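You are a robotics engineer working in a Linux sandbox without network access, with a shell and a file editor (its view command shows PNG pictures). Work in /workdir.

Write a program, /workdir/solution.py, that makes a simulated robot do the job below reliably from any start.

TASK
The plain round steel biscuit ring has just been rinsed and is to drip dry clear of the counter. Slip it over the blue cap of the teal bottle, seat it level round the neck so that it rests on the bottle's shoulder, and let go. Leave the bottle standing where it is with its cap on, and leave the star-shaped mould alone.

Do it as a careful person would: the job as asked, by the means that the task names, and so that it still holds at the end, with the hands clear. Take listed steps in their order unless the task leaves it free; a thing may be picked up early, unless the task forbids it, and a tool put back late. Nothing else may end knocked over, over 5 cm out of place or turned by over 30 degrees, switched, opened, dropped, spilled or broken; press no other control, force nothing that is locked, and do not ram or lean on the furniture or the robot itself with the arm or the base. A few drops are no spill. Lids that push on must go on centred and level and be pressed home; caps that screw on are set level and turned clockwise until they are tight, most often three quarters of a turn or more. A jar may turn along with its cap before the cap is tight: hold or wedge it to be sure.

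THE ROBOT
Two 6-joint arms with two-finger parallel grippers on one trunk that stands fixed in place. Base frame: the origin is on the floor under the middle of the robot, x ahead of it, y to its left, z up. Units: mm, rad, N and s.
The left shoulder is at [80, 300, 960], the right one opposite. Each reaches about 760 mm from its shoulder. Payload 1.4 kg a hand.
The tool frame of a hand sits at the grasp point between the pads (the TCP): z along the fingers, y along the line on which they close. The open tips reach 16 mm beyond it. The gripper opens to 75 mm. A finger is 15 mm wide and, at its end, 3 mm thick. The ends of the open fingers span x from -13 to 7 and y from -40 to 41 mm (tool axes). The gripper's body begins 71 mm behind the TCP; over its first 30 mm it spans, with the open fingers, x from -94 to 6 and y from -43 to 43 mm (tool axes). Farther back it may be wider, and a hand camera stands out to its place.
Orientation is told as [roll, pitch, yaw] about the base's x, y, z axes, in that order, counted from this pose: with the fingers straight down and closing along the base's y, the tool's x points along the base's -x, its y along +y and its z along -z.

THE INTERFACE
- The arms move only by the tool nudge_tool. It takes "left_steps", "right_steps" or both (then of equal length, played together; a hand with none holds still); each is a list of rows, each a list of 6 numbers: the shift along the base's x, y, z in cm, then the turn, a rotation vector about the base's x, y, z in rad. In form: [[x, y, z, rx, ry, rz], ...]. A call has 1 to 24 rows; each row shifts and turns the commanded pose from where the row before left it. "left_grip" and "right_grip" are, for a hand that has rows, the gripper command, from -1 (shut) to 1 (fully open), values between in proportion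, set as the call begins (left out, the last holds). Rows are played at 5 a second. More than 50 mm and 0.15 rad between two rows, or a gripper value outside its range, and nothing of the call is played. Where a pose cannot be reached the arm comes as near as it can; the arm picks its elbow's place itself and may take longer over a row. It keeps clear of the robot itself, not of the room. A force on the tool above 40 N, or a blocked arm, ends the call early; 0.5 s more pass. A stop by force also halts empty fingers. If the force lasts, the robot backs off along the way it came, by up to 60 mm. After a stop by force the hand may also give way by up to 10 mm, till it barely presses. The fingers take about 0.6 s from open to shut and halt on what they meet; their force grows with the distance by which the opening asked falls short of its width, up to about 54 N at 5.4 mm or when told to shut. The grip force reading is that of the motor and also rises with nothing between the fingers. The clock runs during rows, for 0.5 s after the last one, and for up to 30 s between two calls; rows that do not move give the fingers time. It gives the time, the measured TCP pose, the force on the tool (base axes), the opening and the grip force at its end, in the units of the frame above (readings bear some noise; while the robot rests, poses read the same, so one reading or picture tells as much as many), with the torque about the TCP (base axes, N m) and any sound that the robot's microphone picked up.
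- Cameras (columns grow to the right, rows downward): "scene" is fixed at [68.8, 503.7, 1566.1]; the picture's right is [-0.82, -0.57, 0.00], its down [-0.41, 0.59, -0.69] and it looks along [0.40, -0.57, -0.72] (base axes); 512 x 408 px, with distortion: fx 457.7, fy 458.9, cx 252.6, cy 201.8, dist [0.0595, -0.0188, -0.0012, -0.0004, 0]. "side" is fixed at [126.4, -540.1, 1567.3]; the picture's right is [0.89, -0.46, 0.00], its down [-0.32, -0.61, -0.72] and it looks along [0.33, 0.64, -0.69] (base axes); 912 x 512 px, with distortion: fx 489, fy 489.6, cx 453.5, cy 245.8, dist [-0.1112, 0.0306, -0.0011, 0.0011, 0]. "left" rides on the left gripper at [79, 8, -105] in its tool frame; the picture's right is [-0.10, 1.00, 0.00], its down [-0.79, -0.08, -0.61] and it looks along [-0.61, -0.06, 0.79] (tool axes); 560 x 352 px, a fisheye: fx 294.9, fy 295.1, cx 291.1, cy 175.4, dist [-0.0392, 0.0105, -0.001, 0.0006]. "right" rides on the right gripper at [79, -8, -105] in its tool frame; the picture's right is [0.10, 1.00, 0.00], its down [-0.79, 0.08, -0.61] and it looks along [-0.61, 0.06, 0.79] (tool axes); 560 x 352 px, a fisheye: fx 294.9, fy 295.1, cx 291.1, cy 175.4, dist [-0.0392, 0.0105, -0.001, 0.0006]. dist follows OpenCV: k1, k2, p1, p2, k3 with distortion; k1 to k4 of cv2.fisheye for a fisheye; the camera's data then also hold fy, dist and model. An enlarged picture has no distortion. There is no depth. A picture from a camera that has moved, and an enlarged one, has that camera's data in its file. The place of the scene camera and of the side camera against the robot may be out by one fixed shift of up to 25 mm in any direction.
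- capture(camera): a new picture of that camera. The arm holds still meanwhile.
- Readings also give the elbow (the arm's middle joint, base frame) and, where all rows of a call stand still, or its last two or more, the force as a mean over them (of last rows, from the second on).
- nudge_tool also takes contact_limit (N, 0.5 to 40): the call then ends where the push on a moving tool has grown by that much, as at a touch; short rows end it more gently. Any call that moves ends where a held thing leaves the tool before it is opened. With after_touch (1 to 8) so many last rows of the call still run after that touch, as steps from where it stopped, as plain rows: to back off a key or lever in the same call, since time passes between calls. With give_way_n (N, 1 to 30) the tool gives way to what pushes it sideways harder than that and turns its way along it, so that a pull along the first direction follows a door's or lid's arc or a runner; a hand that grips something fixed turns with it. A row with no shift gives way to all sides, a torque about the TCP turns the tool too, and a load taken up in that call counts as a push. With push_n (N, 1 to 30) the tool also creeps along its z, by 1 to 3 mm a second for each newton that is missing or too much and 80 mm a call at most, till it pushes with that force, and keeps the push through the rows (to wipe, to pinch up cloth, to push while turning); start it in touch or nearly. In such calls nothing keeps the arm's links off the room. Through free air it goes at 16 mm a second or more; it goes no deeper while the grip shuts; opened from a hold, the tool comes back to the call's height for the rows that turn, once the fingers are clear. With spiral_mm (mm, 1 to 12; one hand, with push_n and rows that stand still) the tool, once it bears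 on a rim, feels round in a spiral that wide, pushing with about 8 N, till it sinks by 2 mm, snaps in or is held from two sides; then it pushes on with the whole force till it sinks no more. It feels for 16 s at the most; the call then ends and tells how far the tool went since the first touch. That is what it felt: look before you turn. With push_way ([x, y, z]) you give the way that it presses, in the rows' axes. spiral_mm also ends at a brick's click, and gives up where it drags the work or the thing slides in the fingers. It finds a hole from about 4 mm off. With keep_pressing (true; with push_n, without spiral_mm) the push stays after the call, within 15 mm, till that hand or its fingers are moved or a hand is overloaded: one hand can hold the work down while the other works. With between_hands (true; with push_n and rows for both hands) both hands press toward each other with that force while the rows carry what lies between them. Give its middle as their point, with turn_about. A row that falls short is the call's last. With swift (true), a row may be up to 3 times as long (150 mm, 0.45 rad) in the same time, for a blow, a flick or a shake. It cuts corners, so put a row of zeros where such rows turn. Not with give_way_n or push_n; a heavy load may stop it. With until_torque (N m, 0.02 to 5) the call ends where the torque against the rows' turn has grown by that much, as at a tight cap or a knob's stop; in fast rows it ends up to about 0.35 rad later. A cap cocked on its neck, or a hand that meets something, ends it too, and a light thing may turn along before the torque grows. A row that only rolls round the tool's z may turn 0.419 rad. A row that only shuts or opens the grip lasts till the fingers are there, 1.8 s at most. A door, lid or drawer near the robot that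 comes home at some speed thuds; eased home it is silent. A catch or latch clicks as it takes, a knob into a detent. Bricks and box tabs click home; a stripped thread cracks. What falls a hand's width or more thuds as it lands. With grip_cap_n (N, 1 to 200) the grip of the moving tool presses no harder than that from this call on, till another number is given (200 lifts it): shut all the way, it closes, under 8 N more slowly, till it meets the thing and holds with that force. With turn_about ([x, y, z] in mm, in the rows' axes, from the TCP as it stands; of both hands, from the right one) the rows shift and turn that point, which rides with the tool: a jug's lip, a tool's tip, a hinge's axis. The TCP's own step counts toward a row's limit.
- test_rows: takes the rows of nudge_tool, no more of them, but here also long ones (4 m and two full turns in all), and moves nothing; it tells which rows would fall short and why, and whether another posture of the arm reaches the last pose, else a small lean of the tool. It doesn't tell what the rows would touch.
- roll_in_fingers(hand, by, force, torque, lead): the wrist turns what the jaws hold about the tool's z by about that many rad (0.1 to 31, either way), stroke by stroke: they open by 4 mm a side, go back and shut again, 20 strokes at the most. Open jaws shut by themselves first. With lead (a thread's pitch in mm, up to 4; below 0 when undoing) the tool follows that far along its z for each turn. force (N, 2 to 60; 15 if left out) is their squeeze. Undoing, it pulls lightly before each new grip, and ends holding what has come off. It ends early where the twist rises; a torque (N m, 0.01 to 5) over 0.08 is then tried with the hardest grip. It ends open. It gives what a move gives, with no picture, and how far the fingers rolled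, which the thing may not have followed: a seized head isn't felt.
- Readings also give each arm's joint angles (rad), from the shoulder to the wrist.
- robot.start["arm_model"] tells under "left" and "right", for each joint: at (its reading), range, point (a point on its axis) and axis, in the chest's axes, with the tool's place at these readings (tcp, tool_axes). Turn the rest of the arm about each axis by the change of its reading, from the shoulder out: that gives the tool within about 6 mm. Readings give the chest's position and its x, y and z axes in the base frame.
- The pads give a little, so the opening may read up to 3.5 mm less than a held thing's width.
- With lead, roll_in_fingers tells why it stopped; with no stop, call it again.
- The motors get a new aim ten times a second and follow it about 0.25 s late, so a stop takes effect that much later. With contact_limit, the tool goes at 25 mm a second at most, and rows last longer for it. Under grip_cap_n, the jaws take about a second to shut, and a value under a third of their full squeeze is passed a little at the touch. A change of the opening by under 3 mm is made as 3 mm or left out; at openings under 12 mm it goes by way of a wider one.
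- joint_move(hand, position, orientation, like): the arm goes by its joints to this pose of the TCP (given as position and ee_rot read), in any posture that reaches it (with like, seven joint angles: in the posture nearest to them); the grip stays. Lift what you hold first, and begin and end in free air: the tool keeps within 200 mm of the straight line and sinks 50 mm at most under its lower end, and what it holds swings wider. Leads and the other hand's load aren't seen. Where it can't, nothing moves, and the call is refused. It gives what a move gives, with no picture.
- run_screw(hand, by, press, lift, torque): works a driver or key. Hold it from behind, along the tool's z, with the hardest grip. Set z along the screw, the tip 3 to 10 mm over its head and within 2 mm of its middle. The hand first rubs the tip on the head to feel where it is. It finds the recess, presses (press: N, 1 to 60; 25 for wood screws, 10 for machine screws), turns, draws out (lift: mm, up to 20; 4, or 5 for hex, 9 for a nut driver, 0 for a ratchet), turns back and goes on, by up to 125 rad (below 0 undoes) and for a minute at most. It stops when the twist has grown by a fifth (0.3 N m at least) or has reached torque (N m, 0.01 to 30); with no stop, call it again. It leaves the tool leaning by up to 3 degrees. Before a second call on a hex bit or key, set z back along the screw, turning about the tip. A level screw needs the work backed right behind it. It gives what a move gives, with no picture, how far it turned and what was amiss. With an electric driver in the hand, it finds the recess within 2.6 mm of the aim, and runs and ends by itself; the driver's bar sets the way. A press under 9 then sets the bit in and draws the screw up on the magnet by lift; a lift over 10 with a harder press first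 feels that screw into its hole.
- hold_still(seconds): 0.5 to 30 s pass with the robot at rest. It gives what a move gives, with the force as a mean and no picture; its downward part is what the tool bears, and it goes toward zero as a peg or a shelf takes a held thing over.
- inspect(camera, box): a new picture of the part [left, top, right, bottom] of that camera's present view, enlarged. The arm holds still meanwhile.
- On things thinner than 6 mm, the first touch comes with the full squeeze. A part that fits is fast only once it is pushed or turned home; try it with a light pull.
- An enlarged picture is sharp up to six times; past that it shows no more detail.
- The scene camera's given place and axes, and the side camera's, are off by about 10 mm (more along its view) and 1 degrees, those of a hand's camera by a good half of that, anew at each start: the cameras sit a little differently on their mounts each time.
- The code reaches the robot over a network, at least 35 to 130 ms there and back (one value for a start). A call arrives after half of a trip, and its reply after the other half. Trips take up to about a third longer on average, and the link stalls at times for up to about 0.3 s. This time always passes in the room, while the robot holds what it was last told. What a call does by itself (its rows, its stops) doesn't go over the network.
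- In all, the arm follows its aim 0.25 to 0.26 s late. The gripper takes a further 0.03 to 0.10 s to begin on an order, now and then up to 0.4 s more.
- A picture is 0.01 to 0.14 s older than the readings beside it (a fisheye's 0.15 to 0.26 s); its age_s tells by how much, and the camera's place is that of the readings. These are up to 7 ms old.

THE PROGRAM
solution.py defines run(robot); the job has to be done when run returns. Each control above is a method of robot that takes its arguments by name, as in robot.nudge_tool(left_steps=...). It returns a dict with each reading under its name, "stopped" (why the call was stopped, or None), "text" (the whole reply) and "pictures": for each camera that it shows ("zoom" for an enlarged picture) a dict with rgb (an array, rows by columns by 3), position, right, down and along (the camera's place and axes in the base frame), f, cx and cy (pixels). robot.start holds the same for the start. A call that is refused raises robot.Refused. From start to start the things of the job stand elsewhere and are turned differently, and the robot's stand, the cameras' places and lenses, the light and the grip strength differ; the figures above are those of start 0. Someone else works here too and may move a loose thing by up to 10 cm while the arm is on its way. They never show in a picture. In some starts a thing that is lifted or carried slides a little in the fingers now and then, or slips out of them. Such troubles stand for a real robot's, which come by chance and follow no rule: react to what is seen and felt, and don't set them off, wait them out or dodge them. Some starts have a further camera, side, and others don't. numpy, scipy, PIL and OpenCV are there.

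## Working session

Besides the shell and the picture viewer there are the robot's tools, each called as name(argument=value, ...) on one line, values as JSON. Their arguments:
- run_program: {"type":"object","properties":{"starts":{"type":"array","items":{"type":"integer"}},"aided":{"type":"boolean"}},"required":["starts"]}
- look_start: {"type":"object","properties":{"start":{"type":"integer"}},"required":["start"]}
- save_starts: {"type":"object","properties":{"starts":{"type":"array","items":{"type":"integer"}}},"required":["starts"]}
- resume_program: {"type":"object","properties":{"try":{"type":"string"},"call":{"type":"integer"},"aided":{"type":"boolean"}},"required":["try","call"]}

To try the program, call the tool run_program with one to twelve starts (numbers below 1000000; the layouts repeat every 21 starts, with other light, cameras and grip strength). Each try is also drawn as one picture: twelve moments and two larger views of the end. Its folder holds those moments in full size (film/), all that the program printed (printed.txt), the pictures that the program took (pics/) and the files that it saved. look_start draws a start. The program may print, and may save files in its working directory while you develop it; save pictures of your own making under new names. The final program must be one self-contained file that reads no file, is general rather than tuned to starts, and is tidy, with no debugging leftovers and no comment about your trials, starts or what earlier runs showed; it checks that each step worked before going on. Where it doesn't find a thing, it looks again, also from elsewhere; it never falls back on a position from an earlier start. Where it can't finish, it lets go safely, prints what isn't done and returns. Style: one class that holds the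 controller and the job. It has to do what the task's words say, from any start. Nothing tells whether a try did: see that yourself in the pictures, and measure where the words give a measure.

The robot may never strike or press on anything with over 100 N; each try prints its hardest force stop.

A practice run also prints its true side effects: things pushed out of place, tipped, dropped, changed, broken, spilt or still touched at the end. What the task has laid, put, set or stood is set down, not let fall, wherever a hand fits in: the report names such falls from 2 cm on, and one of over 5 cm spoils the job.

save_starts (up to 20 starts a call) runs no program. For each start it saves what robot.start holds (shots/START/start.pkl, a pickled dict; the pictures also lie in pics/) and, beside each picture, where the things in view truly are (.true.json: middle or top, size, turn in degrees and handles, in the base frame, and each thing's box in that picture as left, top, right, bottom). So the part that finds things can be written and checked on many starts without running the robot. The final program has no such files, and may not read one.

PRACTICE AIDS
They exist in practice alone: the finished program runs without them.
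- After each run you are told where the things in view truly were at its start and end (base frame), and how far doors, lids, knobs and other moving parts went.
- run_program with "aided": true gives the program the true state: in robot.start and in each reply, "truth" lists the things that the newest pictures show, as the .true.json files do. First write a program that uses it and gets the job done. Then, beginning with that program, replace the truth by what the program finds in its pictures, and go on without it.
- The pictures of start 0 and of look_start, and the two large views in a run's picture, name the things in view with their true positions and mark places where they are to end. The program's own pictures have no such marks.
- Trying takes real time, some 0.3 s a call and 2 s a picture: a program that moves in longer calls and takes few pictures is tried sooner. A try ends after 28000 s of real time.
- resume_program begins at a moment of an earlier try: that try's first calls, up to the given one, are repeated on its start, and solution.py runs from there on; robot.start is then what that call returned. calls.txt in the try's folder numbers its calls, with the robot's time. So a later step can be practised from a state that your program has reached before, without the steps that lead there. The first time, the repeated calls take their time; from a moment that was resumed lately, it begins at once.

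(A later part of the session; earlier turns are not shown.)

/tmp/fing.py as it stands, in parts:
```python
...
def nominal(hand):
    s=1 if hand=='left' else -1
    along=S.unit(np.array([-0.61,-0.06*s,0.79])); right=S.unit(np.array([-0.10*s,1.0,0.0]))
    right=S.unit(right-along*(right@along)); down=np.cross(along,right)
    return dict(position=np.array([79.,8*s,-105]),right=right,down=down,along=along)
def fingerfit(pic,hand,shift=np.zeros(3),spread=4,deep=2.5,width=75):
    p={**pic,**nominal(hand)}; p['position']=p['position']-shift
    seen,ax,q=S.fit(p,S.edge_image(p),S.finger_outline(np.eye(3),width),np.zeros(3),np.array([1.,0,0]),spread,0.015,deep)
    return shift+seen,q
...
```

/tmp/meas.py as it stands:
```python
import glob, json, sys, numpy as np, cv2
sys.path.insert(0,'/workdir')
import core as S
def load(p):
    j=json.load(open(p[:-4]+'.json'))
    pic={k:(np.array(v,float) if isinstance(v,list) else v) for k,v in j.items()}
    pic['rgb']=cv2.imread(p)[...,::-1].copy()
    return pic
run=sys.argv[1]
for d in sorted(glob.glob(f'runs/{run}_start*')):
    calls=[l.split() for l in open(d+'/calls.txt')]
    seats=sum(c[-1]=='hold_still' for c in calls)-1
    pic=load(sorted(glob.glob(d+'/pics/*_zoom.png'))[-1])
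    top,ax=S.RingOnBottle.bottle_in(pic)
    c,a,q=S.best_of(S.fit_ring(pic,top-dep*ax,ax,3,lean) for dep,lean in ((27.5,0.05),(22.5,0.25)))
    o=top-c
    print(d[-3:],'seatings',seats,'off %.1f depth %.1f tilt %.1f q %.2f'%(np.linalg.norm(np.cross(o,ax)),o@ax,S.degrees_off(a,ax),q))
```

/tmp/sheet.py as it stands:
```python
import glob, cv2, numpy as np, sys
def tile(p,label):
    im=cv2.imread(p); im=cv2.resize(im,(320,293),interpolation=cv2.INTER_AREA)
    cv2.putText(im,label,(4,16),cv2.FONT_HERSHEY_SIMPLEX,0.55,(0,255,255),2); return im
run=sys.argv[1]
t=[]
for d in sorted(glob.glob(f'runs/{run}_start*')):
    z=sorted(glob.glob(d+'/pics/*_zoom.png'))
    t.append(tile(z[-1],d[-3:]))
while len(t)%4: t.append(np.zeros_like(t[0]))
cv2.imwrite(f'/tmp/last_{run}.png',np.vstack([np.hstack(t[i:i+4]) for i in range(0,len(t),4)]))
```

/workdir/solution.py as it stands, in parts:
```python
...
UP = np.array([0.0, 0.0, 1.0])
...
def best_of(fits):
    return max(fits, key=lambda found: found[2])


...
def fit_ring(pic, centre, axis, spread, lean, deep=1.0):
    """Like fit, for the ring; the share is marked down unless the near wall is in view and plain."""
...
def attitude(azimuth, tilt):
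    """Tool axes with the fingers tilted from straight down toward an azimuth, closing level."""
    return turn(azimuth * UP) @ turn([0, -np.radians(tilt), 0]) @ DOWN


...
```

run_program(starts=[5003,31001,48217,90412,123457,204860,333331,415926,562001,650123,718281,902210], aided=false)

```text
start 5003: the program ran to its end; ended at 69 s after 46 calls; force stops 0; side effects: none; picture: runs/024_start5003/film.png
truly, at the start (base frame, mm): round biscuit mould middle [640.0, 140.0, 909.0], turned -90.0 degrees; hand gel bottle middle [580.0, 270.0, 958.0], turned -90.0 degrees; lid middle [580.0, 270.0, 1011.0], turned -90.0 degrees; fried pastel middle [632.0, 442.0, 916.0], turned -85.0 degrees; coin middle [600.0, -100.0, 901.0], turned -90.0 degrees; debit card middle [570.0, 50.0, 900.0], turned -78.0 degrees; cash drawer middle [696.0, -400.0, 941.0], slid to 0.0 (shut 0.0, open 272.0); pastel tray middle [630.0, 550.0, 907.0], turned -90.0 degrees; fried pastel middle [629.0, 550.0, 916.0], turned -87.0 degrees; till zero key middle [680.0, -412.0, 1045.0], slid to -0.0 (shut 0.0, open 4.0); till drawer key middle [605.0, -550.0, 1020.0], turned to 0.0 degrees (shut 0.0, open 90.0); till total key middle [700.0, -510.0, 1045.0], slid to -0.0 (shut 0.0, open 4.0); star biscuit mould middle [680.0, 7.0, 909.0], turned -90.0 degrees; terminal confirm key middle [757.0, -98.0, 931.0], slid to -0.0 (shut 0.0, open 4.0); fried pastel middle [630.0, 659.0, 916.0], turned -88.0 degrees; terminal zero key middle [757.0, -70.0, 931.0], slid to -0.0 (shut 0.0, open 4.0)
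truly, at the end (base frame, mm): round biscuit mould middle [580.0, 270.0, 992.0], turned -80.0 degrees; hand gel bottle middle [580.0, 270.0, 958.0], turned -90.0 degrees; lid middle [580.0, 270.0, 1011.0], turned -90.0 degrees; coin middle [600.0, -100.0, 901.0], turned -90.0 degrees; fried pastel middle [632.0, 442.0, 916.0], turned -85.0 degrees; cash drawer middle [696.0, -400.0, 941.0], slid to 0.0 (shut 0.0, open 272.0); till zero key middle [680.0, -412.0, 1045.0], slid to -0.0 (shut 0.0, open 4.0); till drawer key middle [605.0, -550.0, 1020.0], turned to 0.0 degrees (shut 0.0, open 90.0); debit card middle [570.0, 50.0, 900.0], turned -78.0 degrees; till one key middle [712.0, -380.0, 1045.0], slid to -0.0 (shut 0.0, open 4.0); till two key middle [712.0, -412.0, 1045.0], slid to -0.0 (shut 0.0, open 4.0); fried pastel middle [629.0, 550.0, 916.0], turned -87.0 degrees; pastel tray middle [630.0, 550.0, 907.0], turned -90.0 degrees; till four key middle [744.0, -380.0, 1045.0], slid to -0.0 (shut 0.0, open 4.0); till total key middle [700.0, -510.0, 1045.0], slid to -0.0 (shut 0.0, open 4.0); terminal confirm key middle [757.0, -98.0, 931.0], slid to -0.0 (shut 0.0, open 4.0)
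truly, parts that move: cash drawer slides from 0 (shut) to 272 (open) mm: 0 at the start, 0 to 0 on the way, 0 at the end; till zero key slides from 0 (shut) to 4 (open) mm: -0 at the start, -0 to -0 on the way, -0 at the end; till drawer key turns from 0 (shut) to 90 (open) degrees: 0 at the start, 0 to 0 on the way, 0 at the end; till total key slides from 0 (shut) to 4 (open) mm: -0 at the start, -0 to -0 on the way, -0 at the end; terminal confirm key slides from 0 (shut) to 4 (open) mm: -0 at the start, -0 to -0 on the way, -0 at the end; terminal zero key slides from 0 (shut) to 4 (open) mm: -0 at the start, -0 to -0 on the way, -0 at the end; terminal nine key slides from 0 (shut) to 4 (open) mm: -0 at the start, -0 to -0 on the way, -0 at the end; till one key slides from 0 (shut) to 4 (open) mm: -0 at the start, -0 to -0 on the way, -0 at the end
The ring rests level on the bottle's shoulder.

start 31001: the program ran to its end; ended at 64 s after 44 calls; force stops 0; side effects: none; picture: runs/024_start31001/film.png
truly, at the start (base frame, mm): round biscuit mould middle [640.0, 140.0, 909.0], turned -90.0 degrees; hand gel bottle middle [580.0, 270.0, 958.0], turned -90.0 degrees; lid middle [580.0, 270.0, 1011.0], turned -90.0 degrees; fried pastel middle [632.0, 442.0, 916.0], turned -85.0 degrees; coin middle [600.0, -100.0, 901.0], turned -90.0 degrees; debit card middle [570.0, 50.0, 900.0], turned -78.0 degrees; cash drawer middle [696.0, -400.0, 941.0], slid to 0.0 (shut 0.0, open 272.0); pastel tray middle [630.0, 550.0, 907.0], turned -90.0 degrees; fried pastel middle [629.0, 550.0, 916.0], turned -87.0 degrees; till zero key middle [680.0, -412.0, 1045.0], slid to -0.0 (shut 0.0, open 4.0); till drawer key middle [605.0,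 -550.0, 1020.0], turned to 0.0 degrees (shut 0.0, open 90.0); till one key middle [712.0, -380.0, 1045.0], slid to -0.0 (shut 0.0, open 4.0); till two key middle [712.0, -412.0, 1045.0], slid to -0.0 (shut 0.0, open 4.0); till three key middle [712.0, -444.0, 1045.0], slid to -0.0 (shut 0.0, open 4.0); till four key middle [744.0, -380.0, 1045.0], slid to -0.0 (shut 0.0, open 4.0); till five key middle [744.0, -412.0, 1045.0], slid to -0.0 (shut 0.0, open 4.0)
truly, at the end (base frame, mm): round biscuit mould middle [580.0, 270.0, 992.0], turned -78.0 degrees; hand gel bottle middle [580.0, 270.0, 958.0], turned -90.0 degrees; lid middle [580.0, 270.0, 1011.0], turned -90.0 degrees; coin middle [600.0, -100.0, 901.0], turned -90.0 degrees; cash drawer middle [696.0, -400.0, 941.0], slid to 0.0 (shut 0.0, open 272.0); fried pastel middle [632.0, 442.0, 916.0], turned -85.0 degrees; till zero key middle [680.0, -412.0, 1045.0], slid to -0.0 (shut 0.0, open 4.0); till drawer key middle [605.0, -550.0, 1020.0], turned to 0.0 degrees (shut 0.0, open 90.0); till one key middle [712.0, -380.0, 1045.0], slid to -0.0 (shut 0.0, open 4.0); debit card middle [570.0, 50.0, 900.0], turned -78.0 degrees; till two key middle [712.0, -412.0, 1045.0], slid to -0.0 (shut 0.0, open 4.0); fried pastel middle [629.0, 550.0, 916.0], turned -87.0 degrees; till three key middle [712.0, -444.0, 1045.0], slid to -0.0 (shut 0.0, open 4.0); pastel tray middle [630.0, 550.0, 907.0], turned -90.0 degrees; till four key middle [744.0, -380.0, 1045.0], slid to -0.0 (shut 0.0, open 4.0); till five key middle [744.0, -412.0, 1045.0], slid to -0.0 (shut 0.0, open 4.0)
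truly, parts that move: cash drawer slides from 0 (shut) to 272 (open) mm: 0 at the start, 0 to 0 on the way, 0 at the end; till zero key slides from 0 (shut) to 4 (open) mm: -0 at the start, -0 to -0 on the way, -0 at the end; till drawer key turns from 0 (shut) to 90 (open) degrees: 0 at the start, 0 to 0 on the way, 0 at the end; till one key slides from 0 (shut) to 4 (open) mm: -0 at the start, -0 to -0 on the way, -0 at the end; till two key slides from 0 (shut) to 4 (open) mm: -0 at the start, -0 to -0 on the way, -0 at the end; till three key slides from 0 (shut) to 4 (open) mm: -0 at the start, -0 to -0 on the way, -0 at the end; till four key slides from 0 (shut) to 4 (open) mm: -0 at the start, -0 to -0 on the way, -0 at the end; till five key slides from 0 (shut) to 4 (open) mm: -0 at the start, -0 to -0 on the way, -0 at the end
The ring rests level on the bottle's shoulder.

start 48217: the program ran to its end; ended at 72 s after 48 calls; force stops 0; side effects: none; picture: runs/024_start48217/film.png
truly, at the start (base frame, mm): round biscuit mould middle [590.0, 40.0, 909.0], turned -90.0 degrees; hand gel bottle middle [530.0, 170.0, 958.0], turned -90.0 degrees; coin middle [550.0, -200.0, 901.0], turned -90.0 degrees; fried pastel middle [582.0, 342.0, 916.0], turned -85.0 degrees; lid middle [530.0, 170.0, 1011.0], turned -90.0 degrees; pastel tray middle [580.0, 450.0, 907.0], turned -90.0 degrees; fried pastel middle [579.0, 450.0, 916.0], turned -87.0 degrees; debit card middle [520.0, -50.0, 900.0], turned -78.0 degrees; fried pastel middle [580.0, 559.0, 916.0], turned -88.0 degrees; star biscuit mould middle [630.0, -93.0, 909.0], turned -90.0 degrees; cash drawer middle [646.0, -500.0, 941.0], slid to 0.0 (shut 0.0, open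 272.0); terminal confirm key middle [707.0, -198.0, 931.0], slid to -0.0 (shut 0.0, open 4.0); till zero key middle [630.0, -512.0, 1045.0], slid to -0.0 (shut 0.0, open 4.0); terminal zero key middle [707.0, -170.0, 931.0], slid to -0.0 (shut 0.0, open 4.0); till one key middle [662.0, -480.0, 1045.0], slid to -0.0 (shut 0.0, open 4.0); terminal clear key middle [707.0, -142.0, 931.0], slid to -0.0 (shut 0.0, open 4.0)
truly, at the end (base frame, mm): round biscuit mould middle [532.0, 169.0, 992.0], turned -82.0 degrees; hand gel bottle middle [532.0, 169.0, 958.0], turned -90.0 degrees; lid middle [532.0, 169.0, 1011.0], turned -90.0 degrees; fried pastel middle [582.0, 342.0, 916.0], turned -85.0 degrees; coin middle [550.0, -200.0, 901.0], turned -90.0 degrees; fried pastel middle [579.0, 450.0, 916.0], turned -87.0 degrees; pastel tray middle [580.0, 450.0, 907.0], turned -90.0 degrees; debit card middle [520.0, -50.0, 900.0], turned -78.0 degrees; fried pastel middle [580.0, 559.0, 916.0], turned -88.0 degrees; star biscuit mould middle [630.0, -93.0, 909.0], turned -90.0 degrees; cash drawer middle [646.0, -500.0, 941.0], slid to 0.0 (shut 0.0, open 272.0); terminal confirm key middle [707.0, -198.0, 931.0], slid to -0.0 (shut 0.0, open 4.0); till zero key middle [630.0, -512.0, 1045.0], slid to -0.0 (shut 0.0, open 4.0); terminal zero key middle [707.0, -170.0, 931.0], slid to -0.0 (shut 0.0, open 4.0); till one key middle [662.0, -480.0, 1045.0], slid to -0.0 (shut 0.0, open 4.0); terminal clear key middle [707.0, -142.0, 931.0], slid to -0.0 (shut 0.0, open 4.0)
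truly, parts that move: cash drawer slides from 0 (shut) to 272 (open) mm: 0 at the start, 0 to 0 on the way, 0 at the end; terminal confirm key slides from 0 (shut) to 4 (open) mm: -0 at the start, -0 to -0 on the way, -0 at the end; till zero key slides from 0 (shut) to 4 (open) mm: -0 at the start, -0 to -0 on the way, -0 at the end; terminal zero key slides from 0 (shut) to 4 (open) mm: -0 at the start, -0 to -0 on the way, -0 at the end; till one key slides from 0 (shut) to 4 (open) mm: -0 at the start, -0 to -0 on the way, -0 at the end; terminal clear key slides from 0 (shut) to 4 (open) mm: -0 at the start, -0 to -0 on the way, -0 at the end; terminal nine key slides from 0 (shut) to 4 (open) mm: -0 at the start, -0 to -0 on the way, -0 at the end; terminal seven key slides from 0 (shut) to 4 (open) mm: -0 at the start, -0 to -0 on the way, -0 at the end
The ring rests level on the bottle's shoulder.

start 90412: the program ran to its end; ended at 64 s after 42 calls; force stops 0; side effects: none; picture: runs/024_start90412/film.png
truly, at the start (base frame, mm): round biscuit mould middle [640.0, 140.0, 909.0], turned -90.0 degrees; hand gel bottle middle [580.0, 270.0, 958.0], turned -90.0 degrees; lid middle [580.0, 270.0, 1011.0], turned -90.0 degrees; fried pastel middle [632.0, 442.0, 916.0], turned -85.0 degrees; coin middle [600.0, -100.0, 901.0], turned -90.0 degrees; debit card middle [570.0, 50.0, 900.0], turned -78.0 degrees; cash drawer middle [696.0, -400.0, 941.0], slid to 0.0 (shut 0.0, open 272.0); pastel tray middle [630.0, 550.0, 907.0], turned -90.0 degrees; fried pastel middle [629.0, 550.0, 916.0], turned -87.0 degrees; till zero key middle [680.0, -412.0, 1045.0], slid to -0.0 (shut 0.0, open 4.0); till drawer key middle [605.0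, -550.0, 1020.0], turned to 0.0 degrees (shut 0.0, open 90.0); till one key middle [712.0, -380.0, 1045.0], slid to -0.0 (shut 0.0, open 4.0); till two key middle [712.0, -412.0, 1045.0], slid to -0.0 (shut 0.0, open 4.0); till three key middle [712.0, -444.0, 1045.0], slid to -0.0 (shut 0.0, open 4.0); till four key middle [744.0, -380.0, 1045.0], slid to -0.0 (shut 0.0, open 4.0); till five key middle [744.0, -412.0, 1045.0], slid to -0.0 (shut 0.0, open 4.0)
truly, at the end (base frame, mm): round biscuit mould middle [582.0, 270.0, 992.0], turned -76.0 degrees; hand gel bottle middle [582.0, 270.0, 958.0], turned -90.0 degrees; lid middle [581.0, 270.0, 1011.0], turned -90.0 degrees; coin middle [600.0, -100.0, 901.0], turned -90.0 degrees; fried pastel middle [632.0, 442.0, 916.0], turned -85.0 degrees; cash drawer middle [696.0, -400.0, 941.0], slid to 0.0 (shut 0.0, open 272.0); till zero key middle [680.0, -412.0, 1045.0], slid to -0.0 (shut 0.0, open 4.0); till drawer key middle [605.0, -550.0, 1020.0], turned to 0.0 degrees (shut 0.0, open 90.0); debit card middle [570.0, 50.0, 900.0], turned -78.0 degrees; till one key middle [712.0, -380.0, 1045.0], slid to -0.0 (shut 0.0, open 4.0); till two key middle [712.0, -412.0, 1045.0], slid to -0.0 (shut 0.0, open 4.0); fried pastel middle [629.0, 550.0, 916.0], turned -87.0 degrees; till three key middle [712.0, -444.0, 1045.0], slid to -0.0 (shut 0.0, open 4.0); pastel tray middle [630.0, 550.0, 907.0], turned -90.0 degrees; till four key middle [744.0, -380.0, 1045.0], slid to -0.0 (shut 0.0, open 4.0); till five key middle [744.0, -412.0, 1045.0], slid to -0.0 (shut 0.0, open 4.0)
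truly, parts that move: cash drawer slides from 0 (shut) to 272 (open) mm: 0 at the start, 0 to 0 on the way, 0 at the end; till zero key slides from 0 (shut) to 4 (open) mm: -0 at the start, -0 to -0 on the way, -0 at the end; till drawer key turns from 0 (shut) to 90 (open) degrees: 0 at the start, 0 to 0 on the way, 0 at the end; till one key slides from 0 (shut) to 4 (open) mm: -0 at the start, -0 to -0 on the way, -0 at the end; till two key slides from 0 (shut) to 4 (open) mm: -0 at the start, -0 to -0 on the way, -0 at the end; till three key slides from 0 (shut) to 4 (open) mm: -0 at the start, -0 to -0 on the way, -0 at the end; till four key slides from 0 (shut) to 4 (open) mm: -0 at the start, -0 to -0 on the way, -0 at the end; till five key slides from 0 (shut) to 4 (open) mm: -0 at the start, -0 to -0 on the way, -0 at the end
The ring rests level on the bottle's shoulder.

start 123457: the program ran to its end; ended at 81 s after 53 calls; force stops 0; side effects: none; picture: runs/024_start123457/film.png
truly, at the start (base frame, mm): round biscuit mould middle [590.0, -10.0, 909.0], turned -90.0 degrees; hand gel bottle middle [530.0, 120.0, 958.0], turned -90.0 degrees; coin middle [550.0, -250.0, 901.0], turned -90.0 degrees; fried pastel middle [582.0, 292.0, 916.0], turned -85.0 degrees; pastel tray middle [580.0, 400.0, 907.0], turned -90.0 degrees; debit card middle [520.0, -100.0, 900.0], turned -78.0 degrees; fried pastel middle [579.0, 400.0, 916.0], turned -87.0 degrees; lid middle [530.0, 120.0, 1011.0], turned -90.0 degrees; fried pastel middle [580.0, 509.0, 916.0], turned -88.0 degrees; star biscuit mould middle [630.0, -143.0, 909.0], turned -90.0 degrees; terminal confirm key middle [707.0, -248.0, 931.0], slid to -0.0 (shut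 0.0, open 4.0); terminal zero key middle [707.0, -220.0, 931.0], slid to -0.0 (shut 0.0, open 4.0); terminal clear key middle [707.0, -192.0, 931.0], slid to -0.0 (shut 0.0, open 4.0); cash drawer middle [646.0, -550.0, 941.0], slid to 0.0 (shut 0.0, open 272.0); terminal nine key middle [732.0, -248.0, 931.0], slid to -0.0 (shut 0.0, open 4.0); terminal eight key middle [732.0, -220.0, 931.0], slid to -0.0 (shut 0.0, open 4.0)
truly, at the end (base frame, mm): round biscuit mould middle [537.0, 117.0, 992.0], turned -93.0 degrees; hand gel bottle middle [537.0, 117.0, 958.0], turned -91.0 degrees; lid middle [537.0, 117.0, 1011.0], turned -91.0 degrees; fried pastel middle [582.0, 292.0, 916.0], turned -85.0 degrees; coin middle [550.0, -250.0, 901.0], turned -90.0 degrees; fried pastel middle [579.0, 400.0, 916.0], turned -87.0 degrees; pastel tray middle [580.0, 400.0, 907.0], turned -90.0 degrees; debit card middle [520.0, -100.0, 900.0], turned -78.0 degrees; fried pastel middle [580.0, 509.0, 916.0], turned -88.0 degrees; star biscuit mould middle [630.0, -143.0, 909.0], turned -90.0 degrees; terminal confirm key middle [707.0, -248.0, 931.0], slid to -0.0 (shut 0.0, open 4.0); terminal zero key middle [707.0, -220.0, 931.0], slid to -0.0 (shut 0.0, open 4.0); terminal clear key middle [707.0, -192.0, 931.0], slid to -0.0 (shut 0.0, open 4.0); cash drawer middle [646.0, -550.0, 941.0], slid to 0.0 (shut 0.0, open 272.0); terminal nine key middle [732.0, -248.0, 931.0], slid to -0.0 (shut 0.0, open 4.0); terminal eight key middle [732.0, -220.0, 931.0], slid to -0.0 (shut 0.0, open 4.0)
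truly, parts that move: terminal confirm key slides from 0 (shut) to 4 (open) mm: -0 at the start, -0 to -0 on the way, -0 at the end; terminal zero key slides from 0 (shut) to 4 (open) mm: -0 at the start, -0 to -0 on the way, -0 at the end; terminal clear key slides from 0 (shut) to 4 (open) mm: -0 at the start, -0 to -0 on the way, -0 at the end; cash drawer slides from 0 (shut) to 272 (open) mm: 0 at the start, 0 to 0 on the way, 0 at the end; terminal nine key slides from 0 (shut) to 4 (open) mm: -0 at the start, -0 to -0 on the way, -0 at the end; terminal eight key slides from 0 (shut) to 4 (open) mm: -0 at the start, -0 to -0 on the way, -0 at the end; terminal seven key slides from 0 (shut) to 4 (open) mm: -0 at the start, -0 to -0 on the way, -0 at the end; terminal four key slides from 0 (shut) to 4 (open) mm: -0 at the start, -0 to -0 on the way, -0 at the end
The ring rests level on the bottle's shoulder.

start 204860: the program ran to its end; ended at 56 s after 37 calls; force stops 0; side effects: none; picture: runs/024_start204860/film.png
truly, at the start (base frame, mm): round biscuit mould middle [640.0, 140.0, 909.0], turned -90.0 degrees; hand gel bottle middle [580.0, 270.0, 958.0], turned -90.0 degrees; lid middle [580.0, 270.0, 1011.0], turned -90.0 degrees; fried pastel middle [632.0, 442.0, 916.0], turned -85.0 degrees; coin middle [600.0, -100.0, 901.0], turned -90.0 degrees; debit card middle [570.0, 50.0, 900.0], turned -78.0 degrees; cash drawer middle [696.0, -400.0, 941.0], slid to 0.0 (shut 0.0, open 272.0); pastel tray middle [630.0, 550.0, 907.0], turned -90.0 degrees; fried pastel middle [629.0, 550.0, 916.0], turned -87.0 degrees; till zero key middle [680.0, -412.0, 1045.0], slid to -0.0 (shut 0.0, open 4.0); till drawer key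 middle [605.0, -550.0, 1020.0], turned to 0.0 degrees (shut 0.0, open 90.0); till one key middle [712.0, -380.0, 1045.0], slid to -0.0 (shut 0.0, open 4.0); till two key middle [712.0, -412.0, 1045.0], slid to -0.0 (shut 0.0, open 4.0); till three key middle [712.0, -444.0, 1045.0], slid to -0.0 (shut 0.0, open 4.0); till four key middle [744.0, -380.0, 1045.0], slid to -0.0 (shut 0.0, open 4.0); till five key middle [744.0, -412.0, 1045.0], slid to -0.0 (shut 0.0, open 4.0)
truly, at the end (base frame, mm): round biscuit mould middle [580.0, 270.0, 992.0], turned -78.0 degrees; hand gel bottle middle [580.0, 270.0, 958.0], turned -90.0 degrees; lid middle [580.0, 270.0, 1011.0], turned -90.0 degrees; coin middle [600.0, -100.0, 901.0], turned -90.0 degrees; cash drawer middle [696.0, -400.0, 941.0], slid to 0.0 (shut 0.0, open 272.0); fried pastel middle [632.0, 442.0, 916.0], turned -85.0 degrees; till zero key middle [680.0, -412.0, 1045.0], slid to -0.0 (shut 0.0, open 4.0); till drawer key middle [605.0, -550.0, 1020.0], turned to 0.0 degrees (shut 0.0, open 90.0); debit card middle [570.0, 50.0, 900.0], turned -78.0 degrees; till one key middle [712.0, -380.0, 1045.0], slid to -0.0 (shut 0.0, open 4.0); till two key middle [712.0, -412.0, 1045.0], slid to -0.0 (shut 0.0, open 4.0); till three key middle [712.0, -444.0, 1045.0], slid to -0.0 (shut 0.0, open 4.0); fried pastel middle [629.0, 550.0, 916.0], turned -87.0 degrees; pastel tray middle [630.0, 550.0, 907.0], turned -90.0 degrees; till four key middle [744.0, -380.0, 1045.0], slid to -0.0 (shut 0.0, open 4.0); till five key middle [744.0, -412.0, 1045.0], slid to -0.0 (shut 0.0, open 4.0)
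truly, parts that move: cash drawer slides from 0 (shut) to 272 (open) mm: 0 at the start, 0 to 0 on the way, 0 at the end; till zero key slides from 0 (shut) to 4 (open) mm: -0 at the start, -0 to -0 on the way, -0 at the end; till drawer key turns from 0 (shut) to 90 (open) degrees: 0 at the start, 0 to 0 on the way, 0 at the end; till one key slides from 0 (shut) to 4 (open) mm: -0 at the start, -0 to -0 on the way, -0 at the end; till two key slides from 0 (shut) to 4 (open) mm: -0 at the start, -0 to -0 on the way, -0 at the end; till three key slides from 0 (shut) to 4 (open) mm: -0 at the start, -0 to -0 on the way, -0 at the end; till four key slides from 0 (shut) to 4 (open) mm: -0 at the start, -0 to -0 on the way, -0 at the end; till five key slides from 0 (shut) to 4 (open) mm: -0 at the start, -0 to -0 on the way, -0 at the end
The ring rests level on the bottle's shoulder.

start 333331: the program ran to its end; ended at 58 s after 39 calls; force stops 0; side effects: none; picture: runs/024_start333331/film.png
truly, at the start (base frame, mm): round biscuit mould middle [590.0, -10.0, 909.0], turned -90.0 degrees; hand gel bottle middle [530.0, 120.0, 958.0], turned -90.0 degrees; coin middle [550.0, -250.0, 901.0], turned -90.0 degrees; fried pastel middle [582.0, 292.0, 916.0], turned -85.0 degrees; pastel tray middle [580.0, 400.0, 907.0], turned -90.0 degrees; fried pastel middle [579.0, 400.0, 916.0], turned -87.0 degrees; debit card middle [520.0, -100.0, 900.0], turned -78.0 degrees; lid middle [530.0, 120.0, 1011.0], turned -90.0 degrees; fried pastel middle [580.0, 509.0, 916.0], turned -88.0 degrees; star biscuit mould middle [630.0, -143.0, 909.0], turned -90.0 degrees; terminal confirm key middle [707.0, -248.0, 931.0], slid to -0.0 (shut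 0.0, open 4.0); terminal zero key middle [707.0, -220.0, 931.0], slid to -0.0 (shut 0.0, open 4.0); terminal clear key middle [707.0, -192.0, 931.0], slid to -0.0 (shut 0.0, open 4.0); cash drawer middle [646.0, -550.0, 941.0], slid to 0.0 (shut 0.0, open 272.0); terminal nine key middle [732.0, -248.0, 931.0], slid to -0.0 (shut 0.0, open 4.0); terminal eight key middle [732.0, -220.0, 931.0], slid to -0.0 (shut 0.0, open 4.0)
truly, at the end (base frame, mm): round biscuit mould middle [531.0, 120.0, 992.0], turned -92.0 degrees; hand gel bottle middle [531.0, 120.0, 958.0], turned -90.0 degrees; lid middle [531.0, 120.0, 1011.0], turned -90.0 degrees; fried pastel middle [582.0, 292.0, 916.0], turned -85.0 degrees; coin middle [550.0, -250.0, 901.0], turned -90.0 degrees; fried pastel middle [579.0, 400.0, 916.0], turned -87.0 degrees; pastel tray middle [580.0, 400.0, 907.0], turned -90.0 degrees; debit card middle [520.0, -100.0, 900.0], turned -78.0 degrees; fried pastel middle [580.0, 509.0, 916.0], turned -88.0 degrees; star biscuit mould middle [630.0, -143.0, 909.0], turned -90.0 degrees; terminal confirm key middle [707.0, -248.0, 931.0], slid to -0.0 (shut 0.0, open 4.0); terminal zero key middle [707.0, -220.0, 931.0], slid to -0.0 (shut 0.0, open 4.0); terminal clear key middle [707.0, -192.0, 931.0], slid to -0.0 (shut 0.0, open 4.0); cash drawer middle [646.0, -550.0, 941.0], slid to 0.0 (shut 0.0, open 272.0); terminal nine key middle [732.0, -248.0, 931.0], slid to -0.0 (shut 0.0, open 4.0); terminal eight key middle [732.0, -220.0, 931.0], slid to -0.0 (shut 0.0, open 4.0)
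truly, parts that move: terminal confirm key slides from 0 (shut) to 4 (open) mm: -0 at the start, -0 to -0 on the way, -0 at the end; terminal zero key slides from 0 (shut) to 4 (open) mm: -0 at the start, -0 to -0 on the way, -0 at the end; terminal clear key slides from 0 (shut) to 4 (open) mm: -0 at the start, -0 to -0 on the way, -0 at the end; cash drawer slides from 0 (shut) to 272 (open) mm: 0 at the start, 0 to 0 on the way, 0 at the end; terminal nine key slides from 0 (shut) to 4 (open) mm: -0 at the start, -0 to -0 on the way, -0 at the end; terminal eight key slides from 0 (shut) to 4 (open) mm: -0 at the start, -0 to -0 on the way, -0 at the end; terminal seven key slides from 0 (shut) to 4 (open) mm: -0 at the start, -0 to -0 on the way, -0 at the end; terminal four key slides from 0 (shut) to 4 (open) mm: -0 at the start, -0 to -0 on the way, -0 at the end
The ring rests level on the bottle's shoulder.

start 415926: the program ran to its end; ended at 66 s after 44 calls; force stops 0; side effects: none; picture: runs/024_start415926/film.png
truly, at the start (base frame, mm): round biscuit mould middle [590.0, -10.0, 909.0], turned -90.0 degrees; hand gel bottle middle [530.0, 120.0, 958.0], turned -90.0 degrees; coin middle [550.0, -250.0, 901.0], turned -90.0 degrees; fried pastel middle [582.0, 292.0, 916.0], turned -85.0 degrees; pastel tray middle [580.0, 400.0, 907.0], turned -90.0 degrees; fried pastel middle [579.0, 400.0, 916.0], turned -87.0 degrees; debit card middle [520.0, -100.0, 900.0], turned -78.0 degrees; lid middle [530.0, 120.0, 1011.0], turned -90.0 degrees; fried pastel middle [580.0, 509.0, 916.0], turned -88.0 degrees; star biscuit mould middle [630.0, -143.0, 909.0], turned -90.0 degrees; terminal confirm key middle [707.0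, -248.0, 931.0], slid to -0.0 (shut 0.0, open 4.0); terminal zero key middle [707.0, -220.0, 931.0], slid to -0.0 (shut 0.0, open 4.0); terminal clear key middle [707.0, -192.0, 931.0], slid to -0.0 (shut 0.0, open 4.0); cash drawer middle [646.0, -550.0, 941.0], slid to 0.0 (shut 0.0, open 272.0); terminal nine key middle [732.0, -248.0, 931.0], slid to -0.0 (shut 0.0, open 4.0); terminal eight key middle [732.0, -220.0, 931.0], slid to -0.0 (shut 0.0, open 4.0)
truly, at the end (base frame, mm): round biscuit mould middle [531.0, 120.0, 992.0], turned -90.0 degrees; hand gel bottle middle [531.0, 120.0, 958.0], turned -90.0 degrees; lid middle [531.0, 120.0, 1011.0], turned -90.0 degrees; coin middle [550.0, -250.0, 901.0], turned -90.0 degrees; fried pastel middle [582.0, 292.0, 916.0], turned -85.0 degrees; fried pastel middle [579.0, 400.0, 916.0], turned -87.0 degrees; pastel tray middle [580.0, 400.0, 907.0], turned -90.0 degrees; debit card middle [520.0, -100.0, 900.0], turned -78.0 degrees; fried pastel middle [580.0, 509.0, 916.0], turned -88.0 degrees; star biscuit mould middle [630.0, -143.0, 909.0], turned -90.0 degrees; till one key middle [662.0, -530.0, 1045.0], slid to -0.0 (shut 0.0, open 4.0); till zero key middle [630.0, -562.0, 1045.0], slid to -0.0 (shut 0.0, open 4.0); terminal confirm key middle [707.0, -248.0, 931.0], slid to -0.0 (shut 0.0, open 4.0); terminal zero key middle [707.0, -220.0, 931.0], slid to -0.0 (shut 0.0, open 4.0); terminal clear key middle [707.0, -192.0, 931.0], slid to -0.0 (shut 0.0, open 4.0); till four key middle [694.0, -530.0, 1045.0], slid to -0.0 (shut 0.0, open 4.0)
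truly, parts that move: terminal confirm key slides from 0 (shut) to 4 (open) mm: -0 at the start, -0 to -0 on the way, -0 at the end; terminal zero key slides from 0 (shut) to 4 (open) mm: -0 at the start, -0 to -0 on the way, -0 at the end; terminal clear key slides from 0 (shut) to 4 (open) mm: -0 at the start, -0 to -0 on the way, -0 at the end; cash drawer slides from 0 (shut) to 272 (open) mm: 0 at the start, 0 to 0 on the way, 0 at the end; terminal nine key slides from 0 (shut) to 4 (open) mm: -0 at the start, -0 to -0 on the way, -0 at the end; terminal eight key slides from 0 (shut) to 4 (open) mm: -0 at the start, -0 to -0 on the way, -0 at the end; till zero key slides from 0 (shut) to 4 (open) mm: -0 at the start, -0 to -0 on the way, -0 at the end; till one key slides from 0 (shut) to 4 (open) mm: -0 at the start, -0 to -0 on the way, -0 at the end
The ring rests level on the bottle's shoulder.

start 562001: the program ran to its end; ended at 61 s after 42 calls; force stops 0; side effects: none; picture: runs/024_start562001/film.png
truly, at the start (base frame, mm): round biscuit mould middle [590.0, -10.0, 909.0], turned -90.0 degrees; hand gel bottle middle [530.0, 120.0, 958.0], turned -90.0 degrees; coin middle [550.0, -250.0, 901.0], turned -90.0 degrees; fried pastel middle [582.0, 292.0, 916.0], turned -85.0 degrees; pastel tray middle [580.0, 400.0, 907.0], turned -90.0 degrees; fried pastel middle [579.0, 400.0, 916.0], turned -87.0 degrees; debit card middle [520.0, -100.0, 900.0], turned -78.0 degrees; lid middle [530.0, 120.0, 1011.0], turned -90.0 degrees; fried pastel middle [580.0, 509.0, 916.0], turned -88.0 degrees; star biscuit mould middle [630.0, -143.0, 909.0], turned -90.0 degrees; terminal confirm key middle [707.0, -248.0,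 931.0], slid to -0.0 (shut 0.0, open 4.0); terminal zero key middle [707.0, -220.0, 931.0], slid to -0.0 (shut 0.0, open 4.0); terminal clear key middle [707.0, -192.0, 931.0], slid to -0.0 (shut 0.0, open 4.0); cash drawer middle [646.0, -550.0, 941.0], slid to 0.0 (shut 0.0, open 272.0); terminal nine key middle [732.0, -248.0, 931.0], slid to -0.0 (shut 0.0, open 4.0); terminal eight key middle [732.0, -220.0, 931.0], slid to -0.0 (shut 0.0, open 4.0)
truly, at the end (base frame, mm): round biscuit mould middle [531.0, 119.0, 992.0], turned -93.0 degrees; hand gel bottle middle [531.0, 120.0, 958.0], turned -90.0 degrees; lid middle [531.0, 120.0, 1011.0], turned -90.0 degrees; fried pastel middle [582.0, 292.0, 916.0], turned -85.0 degrees; coin middle [550.0, -250.0, 901.0], turned -90.0 degrees; fried pastel middle [579.0, 400.0, 916.0], turned -87.0 degrees; pastel tray middle [580.0, 400.0, 907.0], turned -90.0 degrees; debit card middle [520.0, -100.0, 900.0], turned -78.0 degrees; fried pastel middle [580.0, 509.0, 916.0], turned -88.0 degrees; star biscuit mould middle [630.0, -143.0, 909.0], turned -90.0 degrees; terminal confirm key middle [707.0, -248.0, 931.0], slid to -0.0 (shut 0.0, open 4.0); terminal zero key middle [707.0, -220.0, 931.0], slid to -0.0 (shut 0.0, open 4.0); terminal clear key middle [707.0, -192.0, 931.0], slid to -0.0 (shut 0.0, open 4.0); cash drawer middle [646.0, -550.0, 941.0], slid to 0.0 (shut 0.0, open 272.0); terminal nine key middle [732.0, -248.0, 931.0], slid to -0.0 (shut 0.0, open 4.0); terminal eight key middle [732.0, -220.0, 931.0], slid to -0.0 (shut 0.0, open 4.0)
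truly, parts that move: terminal confirm key slides from 0 (shut) to 4 (open) mm: -0 at the start, -0 to -0 on the way, -0 at the end; terminal zero key slides from 0 (shut) to 4 (open) mm: -0 at the start, -0 to -0 on the way, -0 at the end; terminal clear key slides from 0 (shut) to 4 (open) mm: -0 at the start, -0 to -0 on the way, -0 at the end; cash drawer slides from 0 (shut) to 272 (open) mm: 0 at the start, 0 to 0 on the way, 0 at the end; terminal nine key slides from 0 (shut) to 4 (open) mm: -0 at the start, -0 to -0 on the way, -0 at the end; terminal eight key slides from 0 (shut) to 4 (open) mm: -0 at the start, -0 to -0 on the way, -0 at the end; terminal seven key slides from 0 (shut) to 4 (open) mm: -0 at the start, -0 to -0 on the way, -0 at the end; terminal four key slides from 0 (shut) to 4 (open) mm: -0 at the start, -0 to -0 on the way, -0 at the end
The ring rests level on the bottle's shoulder.

start 650123: the program ran to its end; ended at 60 s after 42 calls; force stops 0; side effects: none; picture: runs/024_start650123/film.png
truly, at the start (base frame, mm): round biscuit mould middle [640.0, 140.0, 909.0], turned -90.0 degrees; hand gel bottle middle [580.0, 270.0, 958.0], turned -90.0 degrees; lid middle [580.0, 270.0, 1011.0], turned -90.0 degrees; fried pastel middle [632.0, 442.0, 916.0], turned -85.0 degrees; coin middle [600.0, -100.0, 901.0], turned -90.0 degrees; debit card middle [570.0, 50.0, 900.0], turned -78.0 degrees; cash drawer middle [696.0, -400.0, 941.0], slid to 0.0 (shut 0.0, open 272.0); pastel tray middle [630.0, 550.0, 907.0], turned -90.0 degrees; fried pastel middle [629.0, 550.0, 916.0], turned -87.0 degrees; till zero key middle [680.0, -412.0, 1045.0], slid to -0.0 (shut 0.0, open 4.0); till drawer key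 middle [605.0, -550.0, 1020.0], turned to 0.0 degrees (shut 0.0, open 90.0); till one key middle [712.0, -380.0, 1045.0], slid to -0.0 (shut 0.0, open 4.0); till two key middle [712.0, -412.0, 1045.0], slid to -0.0 (shut 0.0, open 4.0); till three key middle [712.0, -444.0, 1045.0], slid to -0.0 (shut 0.0, open 4.0); till four key middle [744.0, -380.0, 1045.0], slid to -0.0 (shut 0.0, open 4.0); till five key middle [744.0, -412.0, 1045.0], slid to -0.0 (shut 0.0, open 4.0)
truly, at the end (base frame, mm): round biscuit mould middle [581.0, 270.0, 992.0], turned -80.0 degrees; hand gel bottle middle [580.0, 270.0, 958.0], turned -90.0 degrees; lid middle [580.0, 270.0, 1011.0], turned -90.0 degrees; coin middle [600.0, -100.0, 901.0], turned -90.0 degrees; cash drawer middle [696.0, -400.0, 941.0], slid to 0.0 (shut 0.0, open 272.0); fried pastel middle [632.0, 442.0, 916.0], turned -85.0 degrees; till zero key middle [680.0, -412.0, 1045.0], slid to -0.0 (shut 0.0, open 4.0); till drawer key middle [605.0, -550.0, 1020.0], turned to 0.0 degrees (shut 0.0, open 90.0); debit card middle [570.0, 50.0, 900.0], turned -78.0 degrees; till one key middle [712.0, -380.0, 1045.0], slid to -0.0 (shut 0.0, open 4.0); till two key middle [712.0, -412.0, 1045.0], slid to -0.0 (shut 0.0, open 4.0); fried pastel middle [629.0, 550.0, 916.0], turned -87.0 degrees; till three key middle [712.0, -444.0, 1045.0], slid to -0.0 (shut 0.0, open 4.0); pastel tray middle [630.0, 550.0, 907.0], turned -90.0 degrees; till four key middle [744.0, -380.0, 1045.0], slid to -0.0 (shut 0.0, open 4.0); till five key middle [744.0, -412.0, 1045.0], slid to -0.0 (shut 0.0, open 4.0)
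truly, parts that move: cash drawer slides from 0 (shut) to 272 (open) mm: 0 at the start, 0 to 0 on the way, 0 at the end; till zero key slides from 0 (shut) to 4 (open) mm: -0 at the start, -0 to -0 on the way, -0 at the end; till drawer key turns from 0 (shut) to 90 (open) degrees: 0 at the start, 0 to 0 on the way, 0 at the end; till one key slides from 0 (shut) to 4 (open) mm: -0 at the start, -0 to -0 on the way, -0 at the end; till two key slides from 0 (shut) to 4 (open) mm: -0 at the start, -0 to -0 on the way, -0 at the end; till three key slides from 0 (shut) to 4 (open) mm: -0 at the start, -0 to -0 on the way, -0 at the end; till four key slides from 0 (shut) to 4 (open) mm: -0 at the start, -0 to -0 on the way, -0 at the end; till five key slides from 0 (shut) to 4 (open) mm: -0 at the start, -0 to -0 on the way, -0 at the end
The ring rests level on the bottle's shoulder.

start 718281: the program ran to its end; ended at 60 s after 40 calls; force stops 0; side effects: none; picture: runs/024_start718281/film.png
truly, at the start (base frame, mm): round biscuit mould middle [590.0, -10.0, 909.0], turned -90.0 degrees; hand gel bottle middle [530.0, 120.0, 958.0], turned -90.0 degrees; coin middle [550.0, -250.0, 901.0], turned -90.0 degrees; fried pastel middle [582.0, 292.0, 916.0], turned -85.0 degrees; pastel tray middle [580.0, 400.0, 907.0], turned -90.0 degrees; fried pastel middle [579.0, 400.0, 916.0], turned -87.0 degrees; debit card middle [520.0, -100.0, 900.0], turned -78.0 degrees; lid middle [530.0, 120.0, 1011.0], turned -90.0 degrees; fried pastel middle [580.0, 509.0, 916.0], turned -88.0 degrees; star biscuit mould middle [630.0, -143.0, 909.0], turned -90.0 degrees; terminal confirm key middle [707.0, -248.0, 931.0], slid to -0.0 (shut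 0.0, open 4.0); terminal zero key middle [707.0, -220.0, 931.0], slid to -0.0 (shut 0.0, open 4.0); terminal clear key middle [707.0, -192.0, 931.0], slid to -0.0 (shut 0.0, open 4.0); cash drawer middle [646.0, -550.0, 941.0], slid to 0.0 (shut 0.0, open 272.0); terminal nine key middle [732.0, -248.0, 931.0], slid to -0.0 (shut 0.0, open 4.0); terminal eight key middle [732.0, -220.0, 931.0], slid to -0.0 (shut 0.0, open 4.0)
truly, at the end (base frame, mm): round biscuit mould middle [531.0, 118.0, 992.0], turned -93.0 degrees; hand gel bottle middle [531.0, 119.0, 958.0], turned -90.0 degrees; lid middle [531.0, 119.0, 1011.0], turned -90.0 degrees; fried pastel middle [582.0, 292.0, 916.0], turned -85.0 degrees; coin middle [550.0, -250.0, 901.0], turned -90.0 degrees; fried pastel middle [579.0, 400.0, 916.0], turned -87.0 degrees; pastel tray middle [580.0, 400.0, 907.0], turned -90.0 degrees; debit card middle [520.0, -100.0, 900.0], turned -78.0 degrees; fried pastel middle [580.0, 509.0, 916.0], turned -88.0 degrees; star biscuit mould middle [630.0, -143.0, 909.0], turned -90.0 degrees; terminal confirm key middle [707.0, -248.0, 931.0], slid to -0.0 (shut 0.0, open 4.0); terminal zero key middle [707.0, -220.0, 931.0], slid to -0.0 (shut 0.0, open 4.0); terminal clear key middle [707.0, -192.0, 931.0], slid to -0.0 (shut 0.0, open 4.0); cash drawer middle [646.0, -550.0, 941.0], slid to 0.0 (shut 0.0, open 272.0); terminal nine key middle [732.0, -248.0, 931.0], slid to -0.0 (shut 0.0, open 4.0); terminal eight key middle [732.0, -220.0, 931.0], slid to -0.0 (shut 0.0, open 4.0)
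truly, parts that move: terminal confirm key slides from 0 (shut) to 4 (open) mm: -0 at the start, -0 to -0 on the way, -0 at the end; terminal zero key slides from 0 (shut) to 4 (open) mm: -0 at the start, -0 to -0 on the way, -0 at the end; terminal clear key slides from 0 (shut) to 4 (open) mm: -0 at the start, -0 to -0 on the way, -0 at the end; cash drawer slides from 0 (shut) to 272 (open) mm: 0 at the start, 0 to 0 on the way, 0 at the end; terminal nine key slides from 0 (shut) to 4 (open) mm: -0 at the start, -0 to -0 on the way, -0 at the end; terminal eight key slides from 0 (shut) to 4 (open) mm: -0 at the start, -0 to -0 on the way, -0 at the end; terminal seven key slides from 0 (shut) to 4 (open) mm: -0 at the start, -0 to -0 on the way, -0 at the end; terminal four key slides from 0 (shut) to 4 (open) mm: -0 at the start, -0 to -0 on the way, -0 at the end
The ring rests level on the bottle's shoulder.

start 902210: the program ran to its end; ended at 59 s after 37 calls; force stops 0; side effects: none; picture: runs/024_start902210/film.png
truly, at the start (base frame, mm): round biscuit mould middle [640.0, -110.0, 909.0], turned -90.0 degrees; hand gel bottle middle [580.0, 20.0, 958.0], turned -90.0 degrees; debit card middle [570.0, -200.0, 900.0], turned -78.0 degrees; coin middle [600.0, -350.0, 901.0], turned -90.0 degrees; pastel tray middle [630.0, 300.0, 907.0], turned -90.0 degrees; fried pastel middle [629.0, 300.0, 916.0], turned -87.0 degrees; fried pastel middle [630.0, 409.0, 916.0], turned -88.0 degrees; fried pastel middle [632.0, 192.0, 916.0], turned -85.0 degrees; star biscuit mould middle [680.0, -243.0, 909.0], turned -90.0 degrees; lid middle [580.0, 20.0, 1011.0], turned -90.0 degrees; terminal clear key middle [757.0, -292.0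, 931.0], slid to -0.0 (shut 0.0, open 4.0); terminal zero key middle [757.0, -320.0, 931.0], slid to -0.0 (shut 0.0, open 4.0); terminal confirm key middle [757.0, -348.0, 931.0], slid to -0.0 (shut 0.0, open 4.0); warm display switch middle [579.0, 630.0, 945.0], turned to 0.0 degrees (shut 0.0, open 60.0); terminal seven key middle [782.0, -292.0, 931.0], slid to -0.0 (shut 0.0, open 4.0); terminal eight key middle [782.0, -320.0, 931.0], slid to -0.0 (shut 0.0, open 4.0)
truly, at the end (base frame, mm): round biscuit mould middle [581.0, 20.0, 992.0], turned -77.0 degrees; hand gel bottle middle [580.0, 20.0, 958.0], turned -90.0 degrees; pastel tray middle [630.0, 300.0, 907.0], turned -90.0 degrees; fried pastel middle [629.0, 300.0, 916.0], turned -87.0 degrees; fried pastel middle [630.0, 409.0, 916.0], turned -88.0 degrees; fried pastel middle [632.0, 192.0, 916.0], turned -85.0 degrees; debit card middle [570.0, -200.0, 900.0], turned -78.0 degrees; coin middle [600.0, -350.0, 901.0], turned -90.0 degrees; star biscuit mould middle [680.0, -243.0, 909.0], turned -90.0 degrees; lid middle [580.0, 20.0, 1011.0], turned -90.0 degrees; terminal clear key middle [757.0, -292.0, 931.0], slid to -0.0 (shut 0.0, open 4.0); terminal zero key middle [757.0, -320.0, 931.0], slid to -0.0 (shut 0.0, open 4.0); terminal confirm key middle [757.0, -348.0, 931.0], slid to -0.0 (shut 0.0, open 4.0); warm display switch middle [579.0, 630.0, 945.0], turned to 0.0 degrees (shut 0.0, open 60.0); terminal seven key middle [782.0, -292.0, 931.0], slid to -0.0 (shut 0.0, open 4.0); terminal eight key middle [782.0, -320.0, 931.0], slid to -0.0 (shut 0.0, open 4.0)
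truly, parts that move: terminal clear key slides from 0 (shut) to 4 (open) mm: -0 at the start, -0 to -0 on the way, -0 at the end; terminal zero key slides from 0 (shut) to 4 (open) mm: -0 at the start, -0 to -0 on the way, -0 at the end; terminal confirm key slides from 0 (shut) to 4 (open) mm: -0 at the start, -0 to -0 on the way, -0 at the end; warm display switch turns from 0 (shut) to 60 (open) degrees: 0 at the start, 0 to 0 on the way, 0 at the end; terminal seven key slides from 0 (shut) to 4 (open) mm: -0 at the start, -0 to -0 on the way, -0 at the end; terminal eight key slides from 0 (shut) to 4 (open) mm: -0 at the start, -0 to -0 on the way, -0 at the end; terminal four key slides from 0 (shut) to 4 (open) mm: -0 at the start, -0 to -0 on the way, -0 at the end
The ring rests level on the bottle's shoulder.
```

```bash
cd /workdir && python /tmp/meas.py 024 && python /tmp/sheet.py 024 && python - <<'E'
import cv2
im=cv2.imread('/tmp/last_024.png'); cv2.imwrite('/tmp/last_024s.png',cv2.resize(im,None,fx=0.75,fy=0.75,interpolation=cv2.INTER_AREA))
E
cat > /tmp/slip.py <<'E'
import sys,glob,json,collections; sys.path.insert(0,'/tmp'); from fing import *
R=S.attitude(0,38); c0=np.array([9,0,-5.5])@R; a0=S.UP@R
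for d in sorted(glob.glob('runs/024_*')):
    Z=[(p,json.load(open(p[:-4]+'.json'))) for p in sorted(glob.glob(d+'/pics/*_zoom.png'))]
    top=collections.Counter((j['f'],j['cx']) for p,j in Z).most_common(1)[0][0]
    Z=[load(p) for p,j in Z if (j['f'],j['cx'])==top]
    hand=[p.split('_')[-1][:-4] for p in sorted(glob.glob(d+'/pics/*.png')) if '/000_' not in p and p.split('_')[-1][:-4] in('left','right')][-1]
    m,q=fingerfit(Z[-1],hand,spread=8,deep=1.2); out=[]
    for pic in Z[3:-1]:
        w,qw=fingerfit(pic,hand,m,spread=1.5,deep=1,width=49.5); o,qo=fingerfit(pic,hand,m,spread=1,deep=1)
        if qo>0.6 and np.linalg.norm(o-m)<2:
            if out: break
            continue
        p={**pic,**nominal(hand)}; p['position']=p['position']-m
        c,a,qq=S.best_of([S.fit_ring(p,c0,a0,3,.05),S.fit_ring(p,c0,a0,6,.12)])
        if qq>.5: out.append(c)
    out=np.array(out); print(d[9:],hand,len(out),'shift in fingers from first held view:',np.linalg.norm(out-out[0],axis=1))
E
python /tmp/slip.py; cmp solution.py runs/024_start5003/solution.py && echo "solution.py is the tried file"
```

```text
457 seatings 2 off 1.9 depth 27.4 tilt 0.4 q 0.78
860 seatings 1 off 1.0 depth 27.3 tilt 0.7 q 0.74
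001 seatings 1 off 1.4 depth 27.2 tilt 0.9 q 0.75
331 seatings 1 off 0.9 depth 27.3 tilt 0.8 q 0.71
926 seatings 1 off 1.4 depth 27.1 tilt 0.6 q 0.79
217 seatings 1 off 0.1 depth 27.9 tilt 0.8 q 0.77
003 seatings 1 off 1.0 depth 27.6 tilt 1.5 q 0.74
001 seatings 1 off 2.7 depth 26.4 tilt 1.5 q 0.74
123 seatings 1 off 0.3 depth 27.9 tilt 1.7 q 0.75
281 seatings 1 off 1.6 depth 26.6 tilt 1.6 q 0.77
210 seatings 1 off 0.5 depth 27.9 tilt 1.8 q 0.72
412 seatings 1 off 0.3 depth 27.6 tilt 1.0 q 0.76
start123457 left 5 shift in fingers from first held view: [0.  0.3 0.5 0.4 0.4]
start204860 left 3 shift in fingers from first held view: [0.  0.6 0.7]
start31001 left 5 shift in fingers from first held view: [0.  0.3 0.3 0.3 0.3]
start333331 left 5 shift in fingers from first held view: [0.  4.1 4.  4.  4. ]
start415926 left 5 shift in fingers from first held view: [0.  0.2 0.2 0.2 0.2]
start48217 left 7 shift in fingers from first held view: [0.  1.1 0.7 3.3 0.9 0.6 0.5]
start5003 left 4 shift in fingers from first held view: [0.  4.8 4.7 4.9]
start562001 left 5 shift in fingers from first held view: [0.  6.1 6.1 6.1 6. ]
start650123 left 5 shift in fingers from first held view: [0.  0.2 3.3 6.2 6.4]
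start718281 left 5 shift in fingers from first held view: [0.  1.  0.8 0.8 0.8]
start902210 right 5 shift in fingers from first held view: [0.  0.4 0.7 0.5 0.6]
start90412 left 4 shift in fingers from first held view: [0.  5.2 5.2 5.5]
solution.py is the tried file
```

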